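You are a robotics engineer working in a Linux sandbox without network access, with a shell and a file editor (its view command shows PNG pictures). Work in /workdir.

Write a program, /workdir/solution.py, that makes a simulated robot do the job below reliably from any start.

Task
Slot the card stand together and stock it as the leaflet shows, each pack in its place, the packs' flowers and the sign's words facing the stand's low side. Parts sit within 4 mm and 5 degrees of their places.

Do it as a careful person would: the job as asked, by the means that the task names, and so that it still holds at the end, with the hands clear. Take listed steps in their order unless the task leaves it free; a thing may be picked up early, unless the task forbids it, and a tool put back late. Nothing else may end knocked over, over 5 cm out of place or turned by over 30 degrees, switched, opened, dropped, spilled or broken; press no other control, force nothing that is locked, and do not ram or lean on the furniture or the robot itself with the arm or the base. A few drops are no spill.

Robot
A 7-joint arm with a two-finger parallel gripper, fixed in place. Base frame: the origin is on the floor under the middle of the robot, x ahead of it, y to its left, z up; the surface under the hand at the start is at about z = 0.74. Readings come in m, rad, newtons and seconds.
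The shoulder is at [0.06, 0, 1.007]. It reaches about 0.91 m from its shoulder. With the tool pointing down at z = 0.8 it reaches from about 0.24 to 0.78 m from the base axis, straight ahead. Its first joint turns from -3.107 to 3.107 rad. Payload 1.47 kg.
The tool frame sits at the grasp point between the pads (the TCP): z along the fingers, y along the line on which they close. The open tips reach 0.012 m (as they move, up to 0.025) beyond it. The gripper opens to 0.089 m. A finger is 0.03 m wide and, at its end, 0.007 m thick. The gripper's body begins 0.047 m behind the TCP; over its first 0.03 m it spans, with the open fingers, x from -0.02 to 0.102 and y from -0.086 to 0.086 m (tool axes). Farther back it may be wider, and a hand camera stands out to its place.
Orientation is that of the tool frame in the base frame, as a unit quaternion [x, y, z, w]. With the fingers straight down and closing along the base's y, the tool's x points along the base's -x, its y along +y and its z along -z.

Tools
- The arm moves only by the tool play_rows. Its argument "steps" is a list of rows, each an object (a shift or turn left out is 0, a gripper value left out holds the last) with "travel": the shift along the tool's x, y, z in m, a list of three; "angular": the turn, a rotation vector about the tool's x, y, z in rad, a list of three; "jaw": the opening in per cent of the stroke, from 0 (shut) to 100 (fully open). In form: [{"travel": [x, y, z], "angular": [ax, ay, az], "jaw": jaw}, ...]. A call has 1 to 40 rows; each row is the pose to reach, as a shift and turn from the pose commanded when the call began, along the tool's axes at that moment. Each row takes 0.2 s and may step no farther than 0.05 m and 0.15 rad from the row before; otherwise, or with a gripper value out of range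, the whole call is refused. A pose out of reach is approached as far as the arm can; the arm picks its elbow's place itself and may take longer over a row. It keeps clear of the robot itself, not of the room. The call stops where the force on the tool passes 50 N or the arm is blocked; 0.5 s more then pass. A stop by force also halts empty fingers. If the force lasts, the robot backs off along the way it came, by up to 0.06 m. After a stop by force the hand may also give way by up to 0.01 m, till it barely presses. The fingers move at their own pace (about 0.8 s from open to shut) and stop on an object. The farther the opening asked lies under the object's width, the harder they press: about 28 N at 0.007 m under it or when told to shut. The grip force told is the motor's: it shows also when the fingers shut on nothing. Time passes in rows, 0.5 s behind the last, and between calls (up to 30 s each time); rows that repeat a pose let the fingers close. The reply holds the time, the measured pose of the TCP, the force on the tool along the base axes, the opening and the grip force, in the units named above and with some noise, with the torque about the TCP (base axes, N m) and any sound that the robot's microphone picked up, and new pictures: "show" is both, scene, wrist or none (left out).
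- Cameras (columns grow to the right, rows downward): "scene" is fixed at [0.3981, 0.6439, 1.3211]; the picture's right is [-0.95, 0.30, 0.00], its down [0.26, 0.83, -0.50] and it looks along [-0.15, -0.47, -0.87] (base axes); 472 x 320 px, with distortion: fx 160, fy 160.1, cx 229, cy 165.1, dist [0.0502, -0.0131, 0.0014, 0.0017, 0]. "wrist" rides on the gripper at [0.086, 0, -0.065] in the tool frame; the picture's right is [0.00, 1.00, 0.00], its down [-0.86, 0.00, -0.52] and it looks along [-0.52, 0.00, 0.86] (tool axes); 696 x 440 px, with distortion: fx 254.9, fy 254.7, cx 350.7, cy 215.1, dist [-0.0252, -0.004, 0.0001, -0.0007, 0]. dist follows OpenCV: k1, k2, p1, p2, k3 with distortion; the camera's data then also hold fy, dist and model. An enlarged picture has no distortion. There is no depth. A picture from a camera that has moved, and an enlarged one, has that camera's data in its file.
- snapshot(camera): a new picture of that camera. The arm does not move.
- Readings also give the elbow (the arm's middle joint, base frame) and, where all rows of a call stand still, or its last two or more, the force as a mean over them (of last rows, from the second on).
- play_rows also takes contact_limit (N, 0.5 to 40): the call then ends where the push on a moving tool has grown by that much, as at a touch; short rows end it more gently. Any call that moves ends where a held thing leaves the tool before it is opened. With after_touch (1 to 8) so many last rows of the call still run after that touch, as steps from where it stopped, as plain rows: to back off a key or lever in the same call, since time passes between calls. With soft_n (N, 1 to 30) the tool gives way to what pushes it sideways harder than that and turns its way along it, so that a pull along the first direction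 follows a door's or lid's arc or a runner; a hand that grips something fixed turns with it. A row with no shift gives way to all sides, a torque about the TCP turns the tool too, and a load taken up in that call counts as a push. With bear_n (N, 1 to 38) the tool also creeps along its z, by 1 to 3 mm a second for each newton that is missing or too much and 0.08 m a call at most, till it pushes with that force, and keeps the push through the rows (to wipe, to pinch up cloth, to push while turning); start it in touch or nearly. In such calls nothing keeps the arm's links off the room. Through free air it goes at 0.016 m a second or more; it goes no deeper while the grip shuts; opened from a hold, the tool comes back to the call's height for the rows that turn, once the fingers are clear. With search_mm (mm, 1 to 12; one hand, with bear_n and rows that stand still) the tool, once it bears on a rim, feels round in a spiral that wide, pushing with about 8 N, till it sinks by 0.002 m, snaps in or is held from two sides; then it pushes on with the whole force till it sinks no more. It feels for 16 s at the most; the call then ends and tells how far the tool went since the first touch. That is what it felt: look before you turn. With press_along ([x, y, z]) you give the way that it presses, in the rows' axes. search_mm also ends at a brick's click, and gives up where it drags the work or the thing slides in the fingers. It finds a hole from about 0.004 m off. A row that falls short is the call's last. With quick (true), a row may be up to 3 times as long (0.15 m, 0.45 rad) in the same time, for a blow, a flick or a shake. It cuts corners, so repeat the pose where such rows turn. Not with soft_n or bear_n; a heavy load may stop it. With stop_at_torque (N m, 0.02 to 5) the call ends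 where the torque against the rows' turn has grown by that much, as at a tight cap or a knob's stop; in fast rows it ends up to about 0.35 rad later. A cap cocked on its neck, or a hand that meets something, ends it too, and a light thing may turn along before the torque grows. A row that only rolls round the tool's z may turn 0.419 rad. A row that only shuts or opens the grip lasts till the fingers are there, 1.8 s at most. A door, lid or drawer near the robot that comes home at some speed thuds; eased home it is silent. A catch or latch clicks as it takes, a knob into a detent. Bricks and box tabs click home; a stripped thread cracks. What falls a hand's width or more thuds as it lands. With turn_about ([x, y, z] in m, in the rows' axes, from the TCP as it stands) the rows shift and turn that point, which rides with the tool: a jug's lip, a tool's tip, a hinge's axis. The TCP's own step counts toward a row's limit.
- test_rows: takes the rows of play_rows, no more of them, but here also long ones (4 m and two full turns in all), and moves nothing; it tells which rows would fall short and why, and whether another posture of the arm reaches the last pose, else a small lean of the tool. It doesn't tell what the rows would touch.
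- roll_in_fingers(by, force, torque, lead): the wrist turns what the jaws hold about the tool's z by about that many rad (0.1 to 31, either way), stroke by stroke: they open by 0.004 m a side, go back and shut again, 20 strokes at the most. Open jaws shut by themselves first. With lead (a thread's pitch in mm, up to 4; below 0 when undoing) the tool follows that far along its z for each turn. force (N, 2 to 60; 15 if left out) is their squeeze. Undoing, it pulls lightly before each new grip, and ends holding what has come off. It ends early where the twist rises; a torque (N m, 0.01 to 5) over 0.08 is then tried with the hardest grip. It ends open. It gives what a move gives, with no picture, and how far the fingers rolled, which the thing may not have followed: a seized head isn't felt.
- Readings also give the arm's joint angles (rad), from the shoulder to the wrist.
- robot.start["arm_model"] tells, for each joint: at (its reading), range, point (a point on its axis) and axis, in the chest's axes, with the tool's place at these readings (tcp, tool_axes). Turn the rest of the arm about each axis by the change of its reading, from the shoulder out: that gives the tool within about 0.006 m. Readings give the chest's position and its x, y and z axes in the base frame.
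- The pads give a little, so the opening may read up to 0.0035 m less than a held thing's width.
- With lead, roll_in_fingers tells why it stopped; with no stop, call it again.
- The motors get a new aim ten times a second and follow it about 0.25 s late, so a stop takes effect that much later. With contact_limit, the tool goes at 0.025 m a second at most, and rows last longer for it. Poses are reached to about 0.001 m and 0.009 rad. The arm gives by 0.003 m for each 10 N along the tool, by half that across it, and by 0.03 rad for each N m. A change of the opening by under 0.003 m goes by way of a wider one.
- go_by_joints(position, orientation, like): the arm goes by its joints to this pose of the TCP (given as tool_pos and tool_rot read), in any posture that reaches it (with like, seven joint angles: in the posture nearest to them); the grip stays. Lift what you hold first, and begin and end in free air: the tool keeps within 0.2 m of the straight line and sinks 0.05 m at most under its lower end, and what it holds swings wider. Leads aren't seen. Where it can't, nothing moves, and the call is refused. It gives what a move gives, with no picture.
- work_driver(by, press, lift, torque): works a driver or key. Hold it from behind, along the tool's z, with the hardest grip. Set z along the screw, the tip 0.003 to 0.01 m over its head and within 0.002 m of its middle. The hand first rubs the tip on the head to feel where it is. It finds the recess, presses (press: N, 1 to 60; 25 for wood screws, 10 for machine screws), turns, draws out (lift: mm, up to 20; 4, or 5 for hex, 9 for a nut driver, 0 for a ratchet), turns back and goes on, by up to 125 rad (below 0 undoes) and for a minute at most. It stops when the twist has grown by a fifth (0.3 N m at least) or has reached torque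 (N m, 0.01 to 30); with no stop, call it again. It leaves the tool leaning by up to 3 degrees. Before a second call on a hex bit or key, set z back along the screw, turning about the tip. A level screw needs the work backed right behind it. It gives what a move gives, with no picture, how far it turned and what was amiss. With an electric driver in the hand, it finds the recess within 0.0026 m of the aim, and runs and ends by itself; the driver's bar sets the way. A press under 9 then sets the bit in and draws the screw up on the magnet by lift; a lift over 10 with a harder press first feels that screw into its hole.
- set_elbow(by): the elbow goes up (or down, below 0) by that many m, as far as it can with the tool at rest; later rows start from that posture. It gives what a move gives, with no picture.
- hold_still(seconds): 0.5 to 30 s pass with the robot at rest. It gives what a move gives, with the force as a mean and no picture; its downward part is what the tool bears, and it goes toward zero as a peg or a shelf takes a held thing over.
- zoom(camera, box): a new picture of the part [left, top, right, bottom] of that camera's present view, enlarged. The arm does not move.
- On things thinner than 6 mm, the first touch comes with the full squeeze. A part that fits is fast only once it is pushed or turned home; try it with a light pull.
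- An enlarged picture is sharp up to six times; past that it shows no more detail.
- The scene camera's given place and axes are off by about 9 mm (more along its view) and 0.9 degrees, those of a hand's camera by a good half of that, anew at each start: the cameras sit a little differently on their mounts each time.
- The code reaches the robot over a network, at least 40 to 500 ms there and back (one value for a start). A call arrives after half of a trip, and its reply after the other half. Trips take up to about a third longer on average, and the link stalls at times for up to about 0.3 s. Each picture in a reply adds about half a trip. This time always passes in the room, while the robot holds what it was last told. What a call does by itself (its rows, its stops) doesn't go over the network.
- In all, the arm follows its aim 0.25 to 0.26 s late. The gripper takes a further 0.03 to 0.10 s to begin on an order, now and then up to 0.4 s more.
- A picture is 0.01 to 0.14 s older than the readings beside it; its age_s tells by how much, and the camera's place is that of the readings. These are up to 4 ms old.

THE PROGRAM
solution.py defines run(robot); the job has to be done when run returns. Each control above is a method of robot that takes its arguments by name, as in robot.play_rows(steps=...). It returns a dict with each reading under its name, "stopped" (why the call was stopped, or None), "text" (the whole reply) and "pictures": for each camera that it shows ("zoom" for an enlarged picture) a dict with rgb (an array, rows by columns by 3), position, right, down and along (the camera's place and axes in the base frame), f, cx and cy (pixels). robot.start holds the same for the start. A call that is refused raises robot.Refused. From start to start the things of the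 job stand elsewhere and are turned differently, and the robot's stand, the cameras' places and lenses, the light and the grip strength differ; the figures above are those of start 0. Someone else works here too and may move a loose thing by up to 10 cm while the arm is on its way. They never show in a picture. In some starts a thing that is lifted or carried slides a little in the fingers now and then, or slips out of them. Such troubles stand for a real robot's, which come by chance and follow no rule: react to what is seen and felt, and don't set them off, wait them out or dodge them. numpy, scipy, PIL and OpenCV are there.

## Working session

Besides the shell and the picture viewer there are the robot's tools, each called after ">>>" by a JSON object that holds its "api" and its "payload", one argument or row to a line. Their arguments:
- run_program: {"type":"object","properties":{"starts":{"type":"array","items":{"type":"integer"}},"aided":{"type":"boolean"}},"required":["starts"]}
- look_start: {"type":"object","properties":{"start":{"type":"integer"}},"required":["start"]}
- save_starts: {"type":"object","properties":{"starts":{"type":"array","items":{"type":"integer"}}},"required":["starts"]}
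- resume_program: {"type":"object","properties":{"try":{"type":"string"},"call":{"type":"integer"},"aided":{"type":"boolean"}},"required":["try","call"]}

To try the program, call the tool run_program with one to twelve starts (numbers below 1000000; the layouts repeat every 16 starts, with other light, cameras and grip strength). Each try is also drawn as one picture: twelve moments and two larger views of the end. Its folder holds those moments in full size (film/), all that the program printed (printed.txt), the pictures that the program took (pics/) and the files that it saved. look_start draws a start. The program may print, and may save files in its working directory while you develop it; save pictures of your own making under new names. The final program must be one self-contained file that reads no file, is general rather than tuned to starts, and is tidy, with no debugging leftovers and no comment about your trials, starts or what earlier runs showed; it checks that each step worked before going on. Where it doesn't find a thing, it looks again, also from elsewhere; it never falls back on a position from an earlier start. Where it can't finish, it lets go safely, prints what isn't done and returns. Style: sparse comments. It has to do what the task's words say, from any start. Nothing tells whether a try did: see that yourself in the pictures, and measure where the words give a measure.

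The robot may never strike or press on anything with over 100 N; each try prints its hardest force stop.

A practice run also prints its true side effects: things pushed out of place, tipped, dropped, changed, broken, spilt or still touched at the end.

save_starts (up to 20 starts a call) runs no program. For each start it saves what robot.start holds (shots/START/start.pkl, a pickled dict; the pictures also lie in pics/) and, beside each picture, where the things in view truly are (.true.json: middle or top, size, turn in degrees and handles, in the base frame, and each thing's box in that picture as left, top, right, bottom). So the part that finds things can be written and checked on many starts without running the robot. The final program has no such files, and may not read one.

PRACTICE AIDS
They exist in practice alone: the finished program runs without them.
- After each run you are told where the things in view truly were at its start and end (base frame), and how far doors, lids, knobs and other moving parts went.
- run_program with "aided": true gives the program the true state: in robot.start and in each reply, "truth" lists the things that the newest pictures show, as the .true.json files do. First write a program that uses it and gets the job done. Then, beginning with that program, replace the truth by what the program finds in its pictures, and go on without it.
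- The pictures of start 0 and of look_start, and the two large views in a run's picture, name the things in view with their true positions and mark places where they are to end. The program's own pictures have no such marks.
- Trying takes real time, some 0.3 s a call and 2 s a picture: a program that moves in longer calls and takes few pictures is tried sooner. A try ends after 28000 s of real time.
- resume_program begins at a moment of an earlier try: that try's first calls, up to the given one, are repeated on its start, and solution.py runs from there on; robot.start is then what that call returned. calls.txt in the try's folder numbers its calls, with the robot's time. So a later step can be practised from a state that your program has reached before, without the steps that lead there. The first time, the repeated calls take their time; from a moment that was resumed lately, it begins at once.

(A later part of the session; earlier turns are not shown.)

>>> {"api": "run_program", "payload": {
  "starts": [422,263,271,270,247,244,256,252,250,283],
  "aided": true
}}

```text
start 422: the program ran to its end; ended at 1156 s after 593 calls; force stops 0; side effects: none; picture: runs/042_start422/film.png
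truly, at the start (base frame, m): stepped side middle [0.571, 0.384, 0.819], turned 45.0 degrees; stepped side middle [0.603, 0.351, 0.819], turned -135.0 degrees; low panel middle [0.226, 0.651, 0.782], turned -45.0 degrees; tall panel middle [0.252, 0.677, 0.797], turned -45.0 degrees; tall panel middle [0.279, 0.703, 0.797], turned -45.0 degrees; tall panel middle [0.305, 0.729, 0.797], turned -45.0 degrees; stand shelf middle [0.189, 0.613, 0.761], turned -44.0 degrees; divider middle [0.429, 0.245, 0.782], turned 45.0 degrees; stand shelf middle [0.156, 0.581, 0.761], turned -47.0 degrees; divider middle [0.46, 0.213, 0.782], turned 45.0 degrees; stand shelf middle [0.124, 0.548, 0.761], turned -44.0 degrees; divider middle [0.492, 0.181, 0.782], turned 45.0 degrees; pink card pack middle [0.721, 0.23, 0.804], turned -45.0 degrees; green card pack middle [0.692, 0.336, 0.804], turned -45.0 degrees; yellow card pack middle [0.682, 0.191, 0.804], turned -45.0 degrees; blue card pack middle [0.759, 0.269, 0.804], turned -45.0 degrees
truly, at the end (base frame, m): stepped side middle [0.357, 0.505, 0.82], turned 45.0 degrees; stepped side middle [0.475, 0.385, 0.82], turned 45.0 degrees; low panel middle [0.388, 0.417, 0.801], turned -46.0 degrees; tall panel middle [0.406, 0.436, 0.816], turned -46.0 degrees; tall panel middle [0.425, 0.454, 0.846], turned -45.0 degrees; tall panel middle [0.443, 0.472, 0.876], turned -46.0 degrees; stand shelf middle [0.435, 0.463, 0.859], turned -45.0 degrees; stand shelf middle [0.416, 0.444, 0.829], turned -46.0 degrees; stand shelf middle [0.397, 0.427, 0.799], turned -46.0 degrees; pink card pack middle [0.37, 0.456, 0.856], turned -46.0 degrees; green card pack middle [0.426, 0.398, 0.856], turned -45.0 degrees; yellow card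 pack middle [0.388, 0.474, 0.886], turned -46.0 degrees; blue card pack middle [0.447, 0.414, 0.886], turned -45.0 degrees; purple card pack middle [0.405, 0.493, 0.916], turned -45.0 degrees; orange card pack middle [0.464, 0.433, 0.916], turned -45.0 degrees; stand sign middle [0.367, 0.396, 0.776], turned -45.0 degrees
right side: it has slid in the fingers
green pack: the stand is not where it was
The stand is built and stocked.
real 1404 cpu 125

start 263: the program ran to its end; ended at 1028 s after 514 calls; force stops 0; side effects: none; picture: runs/042_start263/film.png
truly, at the start (base frame, m): stepped side middle [0.571, 0.243, 0.819], turned 45.0 degrees; stepped side middle [0.603, 0.21, 0.819], turned -135.0 degrees; low panel middle [0.226, 0.509, 0.782], turned -45.0 degrees; tall panel middle [0.252, 0.535, 0.797], turned -45.0 degrees; tall panel middle [0.279, 0.561, 0.797], turned -45.0 degrees; tall panel middle [0.305, 0.588, 0.797], turned -45.0 degrees; stand shelf middle [0.189, 0.472, 0.761], turned -44.0 degrees; divider middle [0.429, 0.103, 0.782], turned 45.0 degrees; stand shelf middle [0.156, 0.439, 0.761], turned -47.0 degrees; divider middle [0.46, 0.071, 0.782], turned 45.0 degrees; stand shelf middle [0.124, 0.407, 0.761], turned -44.0 degrees; divider middle [0.492, 0.04, 0.782], turned 45.0 degrees; pink card pack middle [0.721, 0.088, 0.804], turned -45.0 degrees; green card pack middle [0.692, 0.194, 0.804], turned -45.0 degrees; yellow card pack middle [0.682, 0.049, 0.804], turned -45.0 degrees; blue card pack middle [0.759, 0.127, 0.804], turned -45.0 degrees
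truly, at the end (base frame, m): stepped side middle [0.357, 0.364, 0.82], turned 44.0 degrees; stepped side middle [0.474, 0.243, 0.82], turned 44.0 degrees; low panel middle [0.388, 0.276, 0.801], turned -46.0 degrees; tall panel middle [0.406, 0.294, 0.816], turned -46.0 degrees; tall panel middle [0.425, 0.312, 0.846], turned -46.0 degrees; tall panel middle [0.444, 0.33, 0.876], turned -46.0 degrees; stand shelf middle [0.434, 0.322, 0.859], turned -46.0 degrees; stand shelf middle [0.416, 0.303, 0.829], turned -46.0 degrees; divider middle [0.434, 0.322, 0.884], turned 44.0 degrees; pink card pack middle [0.369, 0.315, 0.856], turned -45.0 degrees; green card pack middle [0.427, 0.257, 0.856], turned -46.0 degrees; yellow card pack middle [0.388, 0.334, 0.886], turned -45.0 degrees; blue card pack middle [0.445, 0.274, 0.886], turned -45.0 degrees; purple card pack middle [0.406, 0.351, 0.916], turned -45.0 degrees; orange card pack middle [0.463, 0.291, 0.916], turned -46.0 degrees; stand sign middle [0.366, 0.255, 0.776], turned -46.0 degrees
The stand is built and stocked.
real 1230 cpu 57

start 271: the program ran to its end; ended at 1829 s after 756 calls; force stops 0; side effects: none; picture: runs/042_start271/film.png
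truly, at the start (base frame, m): stepped side middle [0.535, 0.349, 0.819], turned 45.0 degrees; stepped side middle [0.568, 0.316, 0.819], turned -135.0 degrees; low panel middle [0.191, 0.615, 0.782], turned -45.0 degrees; tall panel middle [0.217, 0.641, 0.797], turned -45.0 degrees; tall panel middle [0.243, 0.668, 0.797], turned -45.0 degrees; tall panel middle [0.269, 0.694, 0.797], turned -45.0 degrees; stand shelf middle [0.153, 0.578, 0.761], turned -44.0 degrees; divider middle [0.393, 0.209, 0.782], turned 45.0 degrees; stand shelf middle [0.121, 0.545, 0.761], turned -47.0 degrees; divider middle [0.425, 0.177, 0.782], turned 45.0 degrees; stand shelf middle [0.088, 0.513, 0.761], turned -44.0 degrees; divider middle [0.457, 0.146, 0.782], turned 45.0 degrees; pink card pack middle [0.685, 0.194, 0.804], turned -45.0 degrees; green card pack middle [0.657, 0.301, 0.804], turned -45.0 degrees; yellow card pack middle [0.646, 0.156, 0.804], turned -45.0 degrees; blue card pack middle [0.724, 0.233, 0.804], turned -45.0 degrees
truly, at the end (base frame, m): stepped side middle [0.319, 0.468, 0.82], turned 44.0 degrees; stepped side middle [0.435, 0.346, 0.82], turned 44.0 degrees; low panel middle [0.349, 0.38, 0.801], turned -46.0 degrees; tall panel middle [0.368, 0.397, 0.816], turned -46.0 degrees; tall panel middle [0.386, 0.416, 0.846], turned -46.0 degrees; tall panel middle [0.405, 0.434, 0.876], turned -46.0 degrees; stand shelf middle [0.396, 0.424, 0.859], turned -46.0 degrees; stand shelf middle [0.377, 0.407, 0.829], turned -46.0 degrees; divider middle [0.377, 0.407, 0.854], turned 44.0 degrees; stand shelf middle [0.359, 0.389, 0.799], turned -46.0 degrees; pink card pack middle [0.331, 0.417, 0.856], turned -47.0 degrees; green card pack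 middle [0.389, 0.358, 0.856], turned -46.0 degrees; yellow card pack middle [0.349, 0.435, 0.886], turned -46.0 degrees; blue card pack middle [0.406, 0.377, 0.886], turned -46.0 degrees; purple card pack middle [0.369, 0.454, 0.916], turned -46.0 degrees; orange card pack middle [0.423, 0.393, 0.916], turned -46.0 degrees
The stand is built and stocked.
real 2030 cpu 208

start 270: the program ran to its end; ended at 1166 s after 602 calls; force stops 0; side effects: none; picture: runs/042_start270/film.png
truly, at the start (base frame, m): stepped side middle [0.606, 0.207, 0.819], turned 45.0 degrees; stepped side middle [0.639, 0.175, 0.819], turned -135.0 degrees; low panel middle [0.262, 0.474, 0.782], turned -45.0 degrees; tall panel middle [0.288, 0.5, 0.797], turned -45.0 degrees; tall panel middle [0.314, 0.526, 0.797], turned -45.0 degrees; tall panel middle [0.34, 0.552, 0.797], turned -45.0 degrees; stand shelf middle [0.224, 0.436, 0.761], turned -44.0 degrees; divider middle [0.464, 0.068, 0.782], turned 45.0 degrees; stand shelf middle [0.192, 0.404, 0.761], turned -47.0 degrees; divider middle [0.496, 0.036, 0.782], turned 45.0 degrees; stand shelf middle [0.159, 0.371, 0.761], turned -44.0 degrees; divider middle [0.528, 0.004, 0.782], turned 45.0 degrees; pink card pack middle [0.756, 0.053, 0.804], turned -45.0 degrees; green card pack middle [0.728, 0.159, 0.804], turned -45.0 degrees; yellow card pack middle [0.717, 0.014, 0.804], turned -45.0 degrees; blue card pack middle [0.795, 0.092, 0.804], turned -45.0 degrees
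truly, at the end (base frame, m): stepped side middle [0.393, 0.327, 0.82], turned 44.0 degrees; stepped side middle [0.51, 0.207, 0.82], turned 44.0 degrees; low panel middle [0.424, 0.24, 0.801], turned -46.0 degrees; tall panel middle [0.443, 0.258, 0.816], turned -46.0 degrees; tall panel middle [0.461, 0.276, 0.846], turned -46.0 degrees; tall panel middle [0.48, 0.294, 0.876], turned -46.0 degrees; stand shelf middle [0.471, 0.285, 0.859], turned -46.0 degrees; divider middle [0.471, 0.285, 0.884], turned 44.0 degrees; pink card pack middle [0.406, 0.278, 0.856], turned -46.0 degrees; green card pack middle [0.463, 0.22, 0.856], turned -46.0 degrees; yellow card pack middle [0.423, 0.296, 0.886], turned -46.0 degrees; blue card pack middle [0.481, 0.238, 0.886], turned -45.0 degrees; purple card pack middle [0.442, 0.315, 0.916], turned -46.0 degrees; orange card pack middle [0.501, 0.256, 0.916], turned -46.0 degrees; stand sign middle [0.402, 0.218, 0.776], turned -45.0 degrees; card stand work board middle [0.447, 0.263, 0.755], turned -45.0 degrees
The stand is built and stocked.
real 1471 cpu 142

start 247: the program ran to its end; ended at 1554 s after 746 calls; force stops 0; side effects: none; picture: runs/042_start247/film.png
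truly, at the start (base frame, m): stepped side middle [0.571, 0.243, 0.819], turned 45.0 degrees; stepped side middle [0.603, 0.21, 0.819], turned -135.0 degrees; low panel middle [0.226, 0.509, 0.782], turned -45.0 degrees; tall panel middle [0.252, 0.535, 0.797], turned -45.0 degrees; tall panel middle [0.279, 0.561, 0.797], turned -45.0 degrees; tall panel middle [0.305, 0.588, 0.797], turned -45.0 degrees; stand shelf middle [0.189, 0.472, 0.761], turned -44.0 degrees; divider middle [0.429, 0.103, 0.782], turned 45.0 degrees; stand shelf middle [0.156, 0.439, 0.761], turned -47.0 degrees; divider middle [0.46, 0.071, 0.782], turned 45.0 degrees; stand shelf middle [0.124, 0.407, 0.761], turned -44.0 degrees; divider middle [0.492, 0.04, 0.782], turned 45.0 degrees; pink card pack middle [0.721, 0.088, 0.804], turned -45.0 degrees; green card pack middle [0.692, 0.194, 0.804], turned -45.0 degrees; yellow card pack middle [0.682, 0.049, 0.804], turned -45.0 degrees; blue card pack middle [0.759, 0.127, 0.804], turned -45.0 degrees
truly, at the end (base frame, m): stepped side middle [0.357, 0.362, 0.82], turned 45.0 degrees; stepped side middle [0.475, 0.242, 0.82], turned 45.0 degrees; low panel middle [0.388, 0.275, 0.801], turned -45.0 degrees; tall panel middle [0.407, 0.293, 0.816], turned -45.0 degrees; tall panel middle [0.425, 0.312, 0.846], turned -45.0 degrees; tall panel middle [0.444, 0.329, 0.876], turned -45.0 degrees; divider middle [0.435, 0.32, 0.884], turned 45.0 degrees; pink card pack middle [0.37, 0.313, 0.856], turned -45.0 degrees; green card pack middle [0.426, 0.254, 0.856], turned -46.0 degrees; yellow card pack middle [0.388, 0.33, 0.886], turned -45.0 degrees; blue card pack middle [0.446, 0.273, 0.886], turned -45.0 degrees; purple card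 pack middle [0.406, 0.351, 0.916], turned -45.0 degrees; orange card pack middle [0.464, 0.292, 0.916], turned -45.0 degrees; stand sign middle [0.367, 0.253, 0.776], turned -45.0 degrees; card stand work board middle [0.412, 0.298, 0.755], turned -45.0 degrees; card stand leaflet middle [0.632, 0.499, 0.873], turned -51.0 degrees
The stand is built and stocked.
real 1836 cpu 219

start 244: the program ran to its end; ended at 965 s after 509 calls; force stops 0; side effects: none; picture: runs/042_start244/film.png
truly, at the start (base frame, m): stepped side middle [0.606, 0.207, 0.819], turned 45.0 degrees; stepped side middle [0.639, 0.175, 0.819], turned -135.0 degrees; low panel middle [0.262, 0.474, 0.782], turned -45.0 degrees; tall panel middle [0.288, 0.5, 0.797], turned -45.0 degrees; tall panel middle [0.314, 0.526, 0.797], turned -45.0 degrees; tall panel middle [0.34, 0.552, 0.797], turned -45.0 degrees; stand shelf middle [0.224, 0.436, 0.761], turned -44.0 degrees; divider middle [0.464, 0.068, 0.782], turned 45.0 degrees; stand shelf middle [0.192, 0.404, 0.761], turned -47.0 degrees; divider middle [0.496, 0.036, 0.782], turned 45.0 degrees; stand shelf middle [0.159, 0.371, 0.761], turned -44.0 degrees; divider middle [0.528, 0.004, 0.782], turned 45.0 degrees; pink card pack middle [0.756, 0.053, 0.804], turned -45.0 degrees; green card pack middle [0.728, 0.159, 0.804], turned -45.0 degrees; yellow card pack middle [0.717, 0.014, 0.804], turned -45.0 degrees; blue card pack middle [0.795, 0.092, 0.804], turned -45.0 degrees
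truly, at the end (base frame, m): stepped side middle [0.388, 0.323, 0.82], turned 45.0 degrees; stepped side middle [0.508, 0.205, 0.82], turned 45.0 degrees; low panel middle [0.421, 0.236, 0.801], turned -45.0 degrees; tall panel middle [0.439, 0.255, 0.816], turned -45.0 degrees; tall panel middle [0.457, 0.273, 0.846], turned -45.0 degrees; tall panel middle [0.475, 0.292, 0.876], turned -45.0 degrees; divider middle [0.431, 0.245, 0.824], turned 45.0 degrees; divider middle [0.386, 0.138, 0.758], turned 4.0 degrees; stand shelf middle [0.43, 0.245, 0.799], turned -45.0 degrees; divider middle [0.528, 0.004, 0.782], turned 45.0 degrees; pink card pack middle [0.756, 0.053, 0.804], turned -45.0 degrees; green card pack middle [0.728, 0.159, 0.804], turned -45.0 degrees; yellow card pack middle [0.717, 0.014, 0.804], turned -45.0 degrees; blue card pack middle [0.795, 0.092, 0.804], turned -45.0 degrees; purple card pack middle [0.65, 0.081, 0.804], turned -45.0 degrees; orange card pack middle [0.689, 0.12, 0.804], turned -45.0 degrees
left side: it has slid in the fingers
front divider: it does not go in
middle divider: there is no room to set it down
middle divider: there is no room to set it down
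middle divider: there is no room to set it down
middle divider: there is no room to set it down
middle divider: there is no room to set it down
middle divider: there is no room to set it down
middle divider: there is no room to set it down
middle divider: there is no room to set it down
middle divider: there is no room to set it down
middle divider: there is no room to set it down
middle divider: there is no room to set it down
middle divider: there is no room to set it down
Stopped: the middle divider could not be put in its place.
Not done: middle divider, back divider, pink pack, green pack, yellow pack, blue pack, purple pack, orange pack, sign.
real 1260 cpu 160

start 256: the program ran to its end; ended at 957 s after 473 calls; force stops 0; side effects: none; picture: runs/042_start256/film.png
truly, at the start (base frame, m): stepped side middle [0.571, 0.313, 0.819], turned 45.0 degrees; stepped side middle [0.603, 0.281, 0.819], turned -135.0 degrees; low panel middle [0.226, 0.58, 0.782], turned -45.0 degrees; tall panel middle [0.252, 0.606, 0.797], turned -45.0 degrees; tall panel middle [0.279, 0.632, 0.797], turned -45.0 degrees; tall panel middle [0.305, 0.658, 0.797], turned -45.0 degrees; stand shelf middle [0.189, 0.542, 0.761], turned -44.0 degrees; divider middle [0.429, 0.174, 0.782], turned 45.0 degrees; stand shelf middle [0.156, 0.51, 0.761], turned -47.0 degrees; divider middle [0.46, 0.142, 0.782], turned 45.0 degrees; stand shelf middle [0.124, 0.477, 0.761], turned -44.0 degrees; divider middle [0.492, 0.11, 0.782], turned 45.0 degrees; pink card pack middle [0.721, 0.159, 0.804], turned -45.0 degrees; green card pack middle [0.692, 0.265, 0.804], turned -45.0 degrees; yellow card pack middle [0.682, 0.12, 0.804], turned -45.0 degrees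; blue card pack middle [0.759, 0.198, 0.804], turned -45.0 degrees
truly, at the end (base frame, m): stepped side middle [0.356, 0.432, 0.82], turned 45.0 degrees; stepped side middle [0.475, 0.314, 0.82], turned 45.0 degrees; low panel middle [0.226, 0.581, 0.782], turned -45.0 degrees; tall panel middle [0.335, 0.321, 0.766], turned -39.0 degrees; tall panel middle [0.228, 0.449, 0.768], turned -169.0 degrees; tall panel middle [0.305, 0.658, 0.797], turned -45.0 degrees; stand shelf middle [0.434, 0.392, 0.859], turned -45.0 degrees; divider middle [0.429, 0.174, 0.782], turned 45.0 degrees; stand shelf middle [0.416, 0.373, 0.829], turned -45.0 degrees; divider middle [0.46, 0.142, 0.782], turned 45.0 degrees; stand shelf middle [0.398, 0.355, 0.799], turned -45.0 degrees; divider middle [0.492, 0.11, 0.782], turned 45.0 degrees; pink card pack middle [0.721, 0.159, 0.804], turned -45.0 degrees; green card pack middle [0.692, 0.265, 0.804], turned -45.0 degrees; yellow card pack middle [0.682, 0.12, 0.804], turned -45.0 degrees; blue card pack middle [0.759, 0.198, 0.804], turned -45.0 degrees
left side: it has slid in the fingers
left side: it has slid in the fingers
front tall panel: the stand was not found
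front tall panel: the stand was not found
front tall panel: the stand was not found
front tall panel: the stand was not found
front tall panel: the stand was not found
front tall panel: the stand was not found
front tall panel: the stand was not found
front tall panel: the stand was not found
front tall panel: the stand was not found
front tall panel: the stand was not found
front tall panel: the stand was not found
front tall panel: the stand was not found
SKIPPED front tall panel
middle tall panel: the stand is not where it was
middle tall panel: the stand was not found
middle tall panel: the stand was not found
middle tall panel: the stand was not found
middle tall panel: the stand was not found
middle tall panel: the stand was not found
middle tall panel: the stand was not found
middle tall panel: the stand was not found
middle tall panel: the stand was not found
middle tall panel: the stand was not found
middle tall panel: the stand was not found
middle tall panel: the stand was not found
middle tall panel: the stand was not found
Stopped: the middle tall panel could not be put in its place.
Not done: middle tall panel, back tall panel, low panel, front divider, middle divider, back divider, pink pack, green pack, yellow pack, blue pack, purple pack, orange pack, sign.
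real 1242 cpu 155

start 252: the program ran to its end; ended at 1723 s after 804 calls; force stops 0; side effects: none; picture: runs/042_start252/film.png
truly, at the start (base frame, m): stepped side middle [0.641, 0.172, 0.819], turned 45.0 degrees; stepped side middle [0.674, 0.139, 0.819], turned -135.0 degrees; low panel middle [0.297, 0.438, 0.782], turned -45.0 degrees; tall panel middle [0.323, 0.465, 0.797], turned -45.0 degrees; tall panel middle [0.349, 0.491, 0.797], turned -45.0 degrees; tall panel middle [0.375, 0.517, 0.797], turned -45.0 degrees; stand shelf middle [0.26, 0.401, 0.761], turned -44.0 degrees; divider middle [0.499, 0.033, 0.782], turned 45.0 degrees; stand shelf middle [0.227, 0.368, 0.761], turned -47.0 degrees; divider middle [0.531, 0.001, 0.782], turned 45.0 degrees; stand shelf middle [0.194, 0.336, 0.761], turned -44.0 degrees; divider middle [0.563, -0.031, 0.782], turned 45.0 degrees; pink card pack middle [0.791, 0.018, 0.804], turned -45.0 degrees; green card pack middle [0.763, 0.124, 0.804], turned -45.0 degrees; yellow card pack middle [0.752, -0.021, 0.804], turned -45.0 degrees; blue card pack middle [0.83, 0.057, 0.804], turned -45.0 degrees
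truly, at the end (base frame, m): stepped side middle [0.427, 0.291, 0.82], turned 45.0 degrees; stepped side middle [0.546, 0.172, 0.82], turned 45.0 degrees; low panel middle [0.411, 0.191, 0.769], turned -42.0 degrees; tall panel middle [0.477, 0.222, 0.816], turned -45.0 degrees; tall panel middle [0.496, 0.24, 0.846], turned -45.0 degrees; tall panel middle [0.514, 0.259, 0.876], turned -45.0 degrees; stand shelf middle [0.504, 0.25, 0.859], turned -45.0 degrees; divider middle [0.371, 0.304, 0.778], turned 66.0 degrees; stand shelf middle [0.486, 0.231, 0.829], turned -45.0 degrees; divider middle [0.338, 0.369, 0.758], turned -7.0 degrees; stand shelf middle [0.468, 0.213, 0.799], turned -45.0 degrees; divider middle [0.563, -0.031, 0.782], turned 45.0 degrees; pink card pack middle [0.791, 0.018, 0.804], turned -45.0 degrees; green card pack middle [0.763, 0.124, 0.804], turned -45.0 degrees; yellow card pack middle [0.752, -0.021, 0.804], turned -45.0 degrees; blue card pack middle [0.83, 0.057, 0.804], turned -45.0 degrees
low panel: the stand was not found
low panel: the stand was not found
low panel: the stand was not found
low panel: the stand was not found
low panel: the stand was not found
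low panel: the stand was not found
low panel: the stand was not found
low panel: the stand was not found
low panel: the stand was not found
low panel: the stand was not found
low panel: the stand was not found
low panel: the stand was not found
SKIPPED low panel
front divider: the stand is not where it was
front divider: the stand was not found
front divider: the stand was not found
front divider: the stand was not found
front divider: the stand was not found
front divider: the stand was not found
front divider: the stand was not found
front divider: the stand was not found
front divider: the stand was not found
front divider: the stand was not found
front divider: the stand was not found
front divider: the stand was not found
SKIPPED front divider
middle divider: the stand is not where it was
middle divider: the stand was not found
middle divider: the stand was not found
middle divider: the stand was not found
middle divider: the stand was not found
middle divider: the stand was not found
middle divider: the stand was not found
middle divider: the stand was not found
middle divider: the stand was not found
middle divider: the stand was not found
middle divider: the stand was not found
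middle divider: the stand was not found
middle divider: the stand was not found
Stopped: the middle divider could not be put in its place.
Not done: middle divider, back divider, pink pack, green pack, yellow pack, blue pack, purple pack, orange pack, sign.
real 2469 cpu 833

start 250: the program ran to its end; ended at 1096 s after 511 calls; force stops 0; side effects: none; picture: runs/042_start250/film.png
truly, at the start (base frame, m): stepped side middle [0.525, -0.232, 0.819], turned 0.0 degrees; stepped side middle [0.525, -0.278, 0.819], turned -180.0 degrees; low panel middle [0.47, 0.2, 0.782], turned -90.0 degrees; tall panel middle [0.507, 0.2, 0.797], turned -90.0 degrees; tall panel middle [0.544, 0.2, 0.797], turned -90.0 degrees; tall panel middle [0.581, 0.2, 0.797], turned -90.0 degrees; stand shelf middle [0.417, 0.2, 0.761], turned -89.0 degrees; divider middle [0.326, -0.23, 0.782], turned 0.0 degrees; stand shelf middle [0.371, 0.2, 0.761], turned -92.0 degrees; divider middle [0.326, -0.275, 0.782], turned 0.0 degrees; stand shelf middle [0.325, 0.2, 0.761], turned -89.0 degrees; divider middle [0.326, -0.32, 0.782], turned 0.0 degrees; pink card pack middle [0.522, -0.447, 0.804], turned -90.0 degrees; green card pack middle [0.577, -0.352, 0.804], turned -90.0 degrees; yellow card pack middle [0.467, -0.447, 0.804], turned -90.0 degrees; blue card pack middle [0.577, -0.447, 0.804], turned -90.0 degrees
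truly, at the end (base frame, m): stepped side middle [0.458, 0.004, 0.82], turned 0.0 degrees; stepped side middle [0.457, -0.164, 0.82], turned 0.0 degrees; low panel middle [0.418, -0.08, 0.801], turned -90.0 degrees; tall panel middle [0.444, -0.08, 0.816], turned -90.0 degrees; tall panel middle [0.47, -0.08, 0.846], turned -90.0 degrees; tall panel middle [0.496, -0.08, 0.876], turned -90.0 degrees; stand shelf middle [0.483, -0.08, 0.859], turned -90.0 degrees; stand shelf middle [0.458, -0.08, 0.829], turned -90.0 degrees; stand shelf middle [0.432, -0.08, 0.799], turned -90.0 degrees; divider middle [0.483, -0.08, 0.884], turned 0.0 degrees; pink card pack middle [0.432, -0.039, 0.856], turned -90.0 degrees; green card pack middle [0.432, -0.122, 0.856], turned -90.0 degrees; yellow card pack middle [0.458, -0.04, 0.886], turned -90.0 degrees; blue card pack middle [0.458, -0.124, 0.886], turned -90.0 degrees; purple card pack middle [0.485, -0.039, 0.916], turned -90.0 degrees; orange card pack middle [0.483, -0.12, 0.916], turned -90.0 degrees
The stand is built and stocked.
real 1364 cpu 69

start 283: the program ran to its end; ended at 1627 s after 689 calls; force stops 0; side effects: none; picture: runs/042_start283/film.png
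truly, at the start (base frame, m): stepped side middle [0.525, -0.182, 0.819], turned 0.0 degrees; stepped side middle [0.525, -0.228, 0.819], turned -180.0 degrees; low panel middle [0.47, 0.25, 0.782], turned -90.0 degrees; tall panel middle [0.507, 0.25, 0.797], turned -90.0 degrees; tall panel middle [0.544, 0.25, 0.797], turned -90.0 degrees; tall panel middle [0.581, 0.25, 0.797], turned -90.0 degrees; stand shelf middle [0.417, 0.25, 0.761], turned -89.0 degrees; divider middle [0.326, -0.18, 0.782], turned 0.0 degrees; stand shelf middle [0.371, 0.25, 0.761], turned -92.0 degrees; divider middle [0.326, -0.225, 0.782], turned 0.0 degrees; stand shelf middle [0.325, 0.25, 0.761], turned -89.0 degrees; divider middle [0.326, -0.27, 0.782], turned 0.0 degrees; pink card pack middle [0.522, -0.397, 0.804], turned -90.0 degrees; green card pack middle [0.577, -0.302, 0.804], turned -90.0 degrees; yellow card pack middle [0.467, -0.397, 0.804], turned -90.0 degrees; blue card pack middle [0.577, -0.397, 0.804], turned -90.0 degrees
truly, at the end (base frame, m): stepped side middle [0.459, 0.055, 0.82], turned 0.0 degrees; stepped side middle [0.458, -0.114, 0.82], turned 0.0 degrees; low panel middle [0.419, -0.029, 0.801], turned 90.0 degrees; tall panel middle [0.445, -0.03, 0.816], turned -90.0 degrees; tall panel middle [0.471, -0.029, 0.846], turned -90.0 degrees; tall panel middle [0.497, -0.03, 0.876], turned -90.0 degrees; stand shelf middle [0.433, -0.03, 0.799], turned -90.0 degrees; divider middle [0.485, -0.029, 0.884], turned 1.0 degrees; pink card pack middle [0.433, 0.011, 0.856], turned -90.0 degrees; green card pack middle [0.433, -0.071, 0.856], turned -90.0 degrees; yellow card pack middle [0.459, 0.011, 0.886], turned -90.0 degrees; blue card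 pack middle [0.458, -0.071, 0.886], turned -91.0 degrees; purple card pack middle [0.485, 0.011, 0.916], turned -90.0 degrees; orange card pack middle [0.486, -0.07, 0.916], turned -90.0 degrees; stand sign middle [0.389, -0.03, 0.776], turned -90.0 degrees; card stand work board middle [0.452, -0.03, 0.755], turned -90.0 degrees
middle divider: it has slid in the fingers
The stand is built and stocked.
real 1822 cpu 159
```

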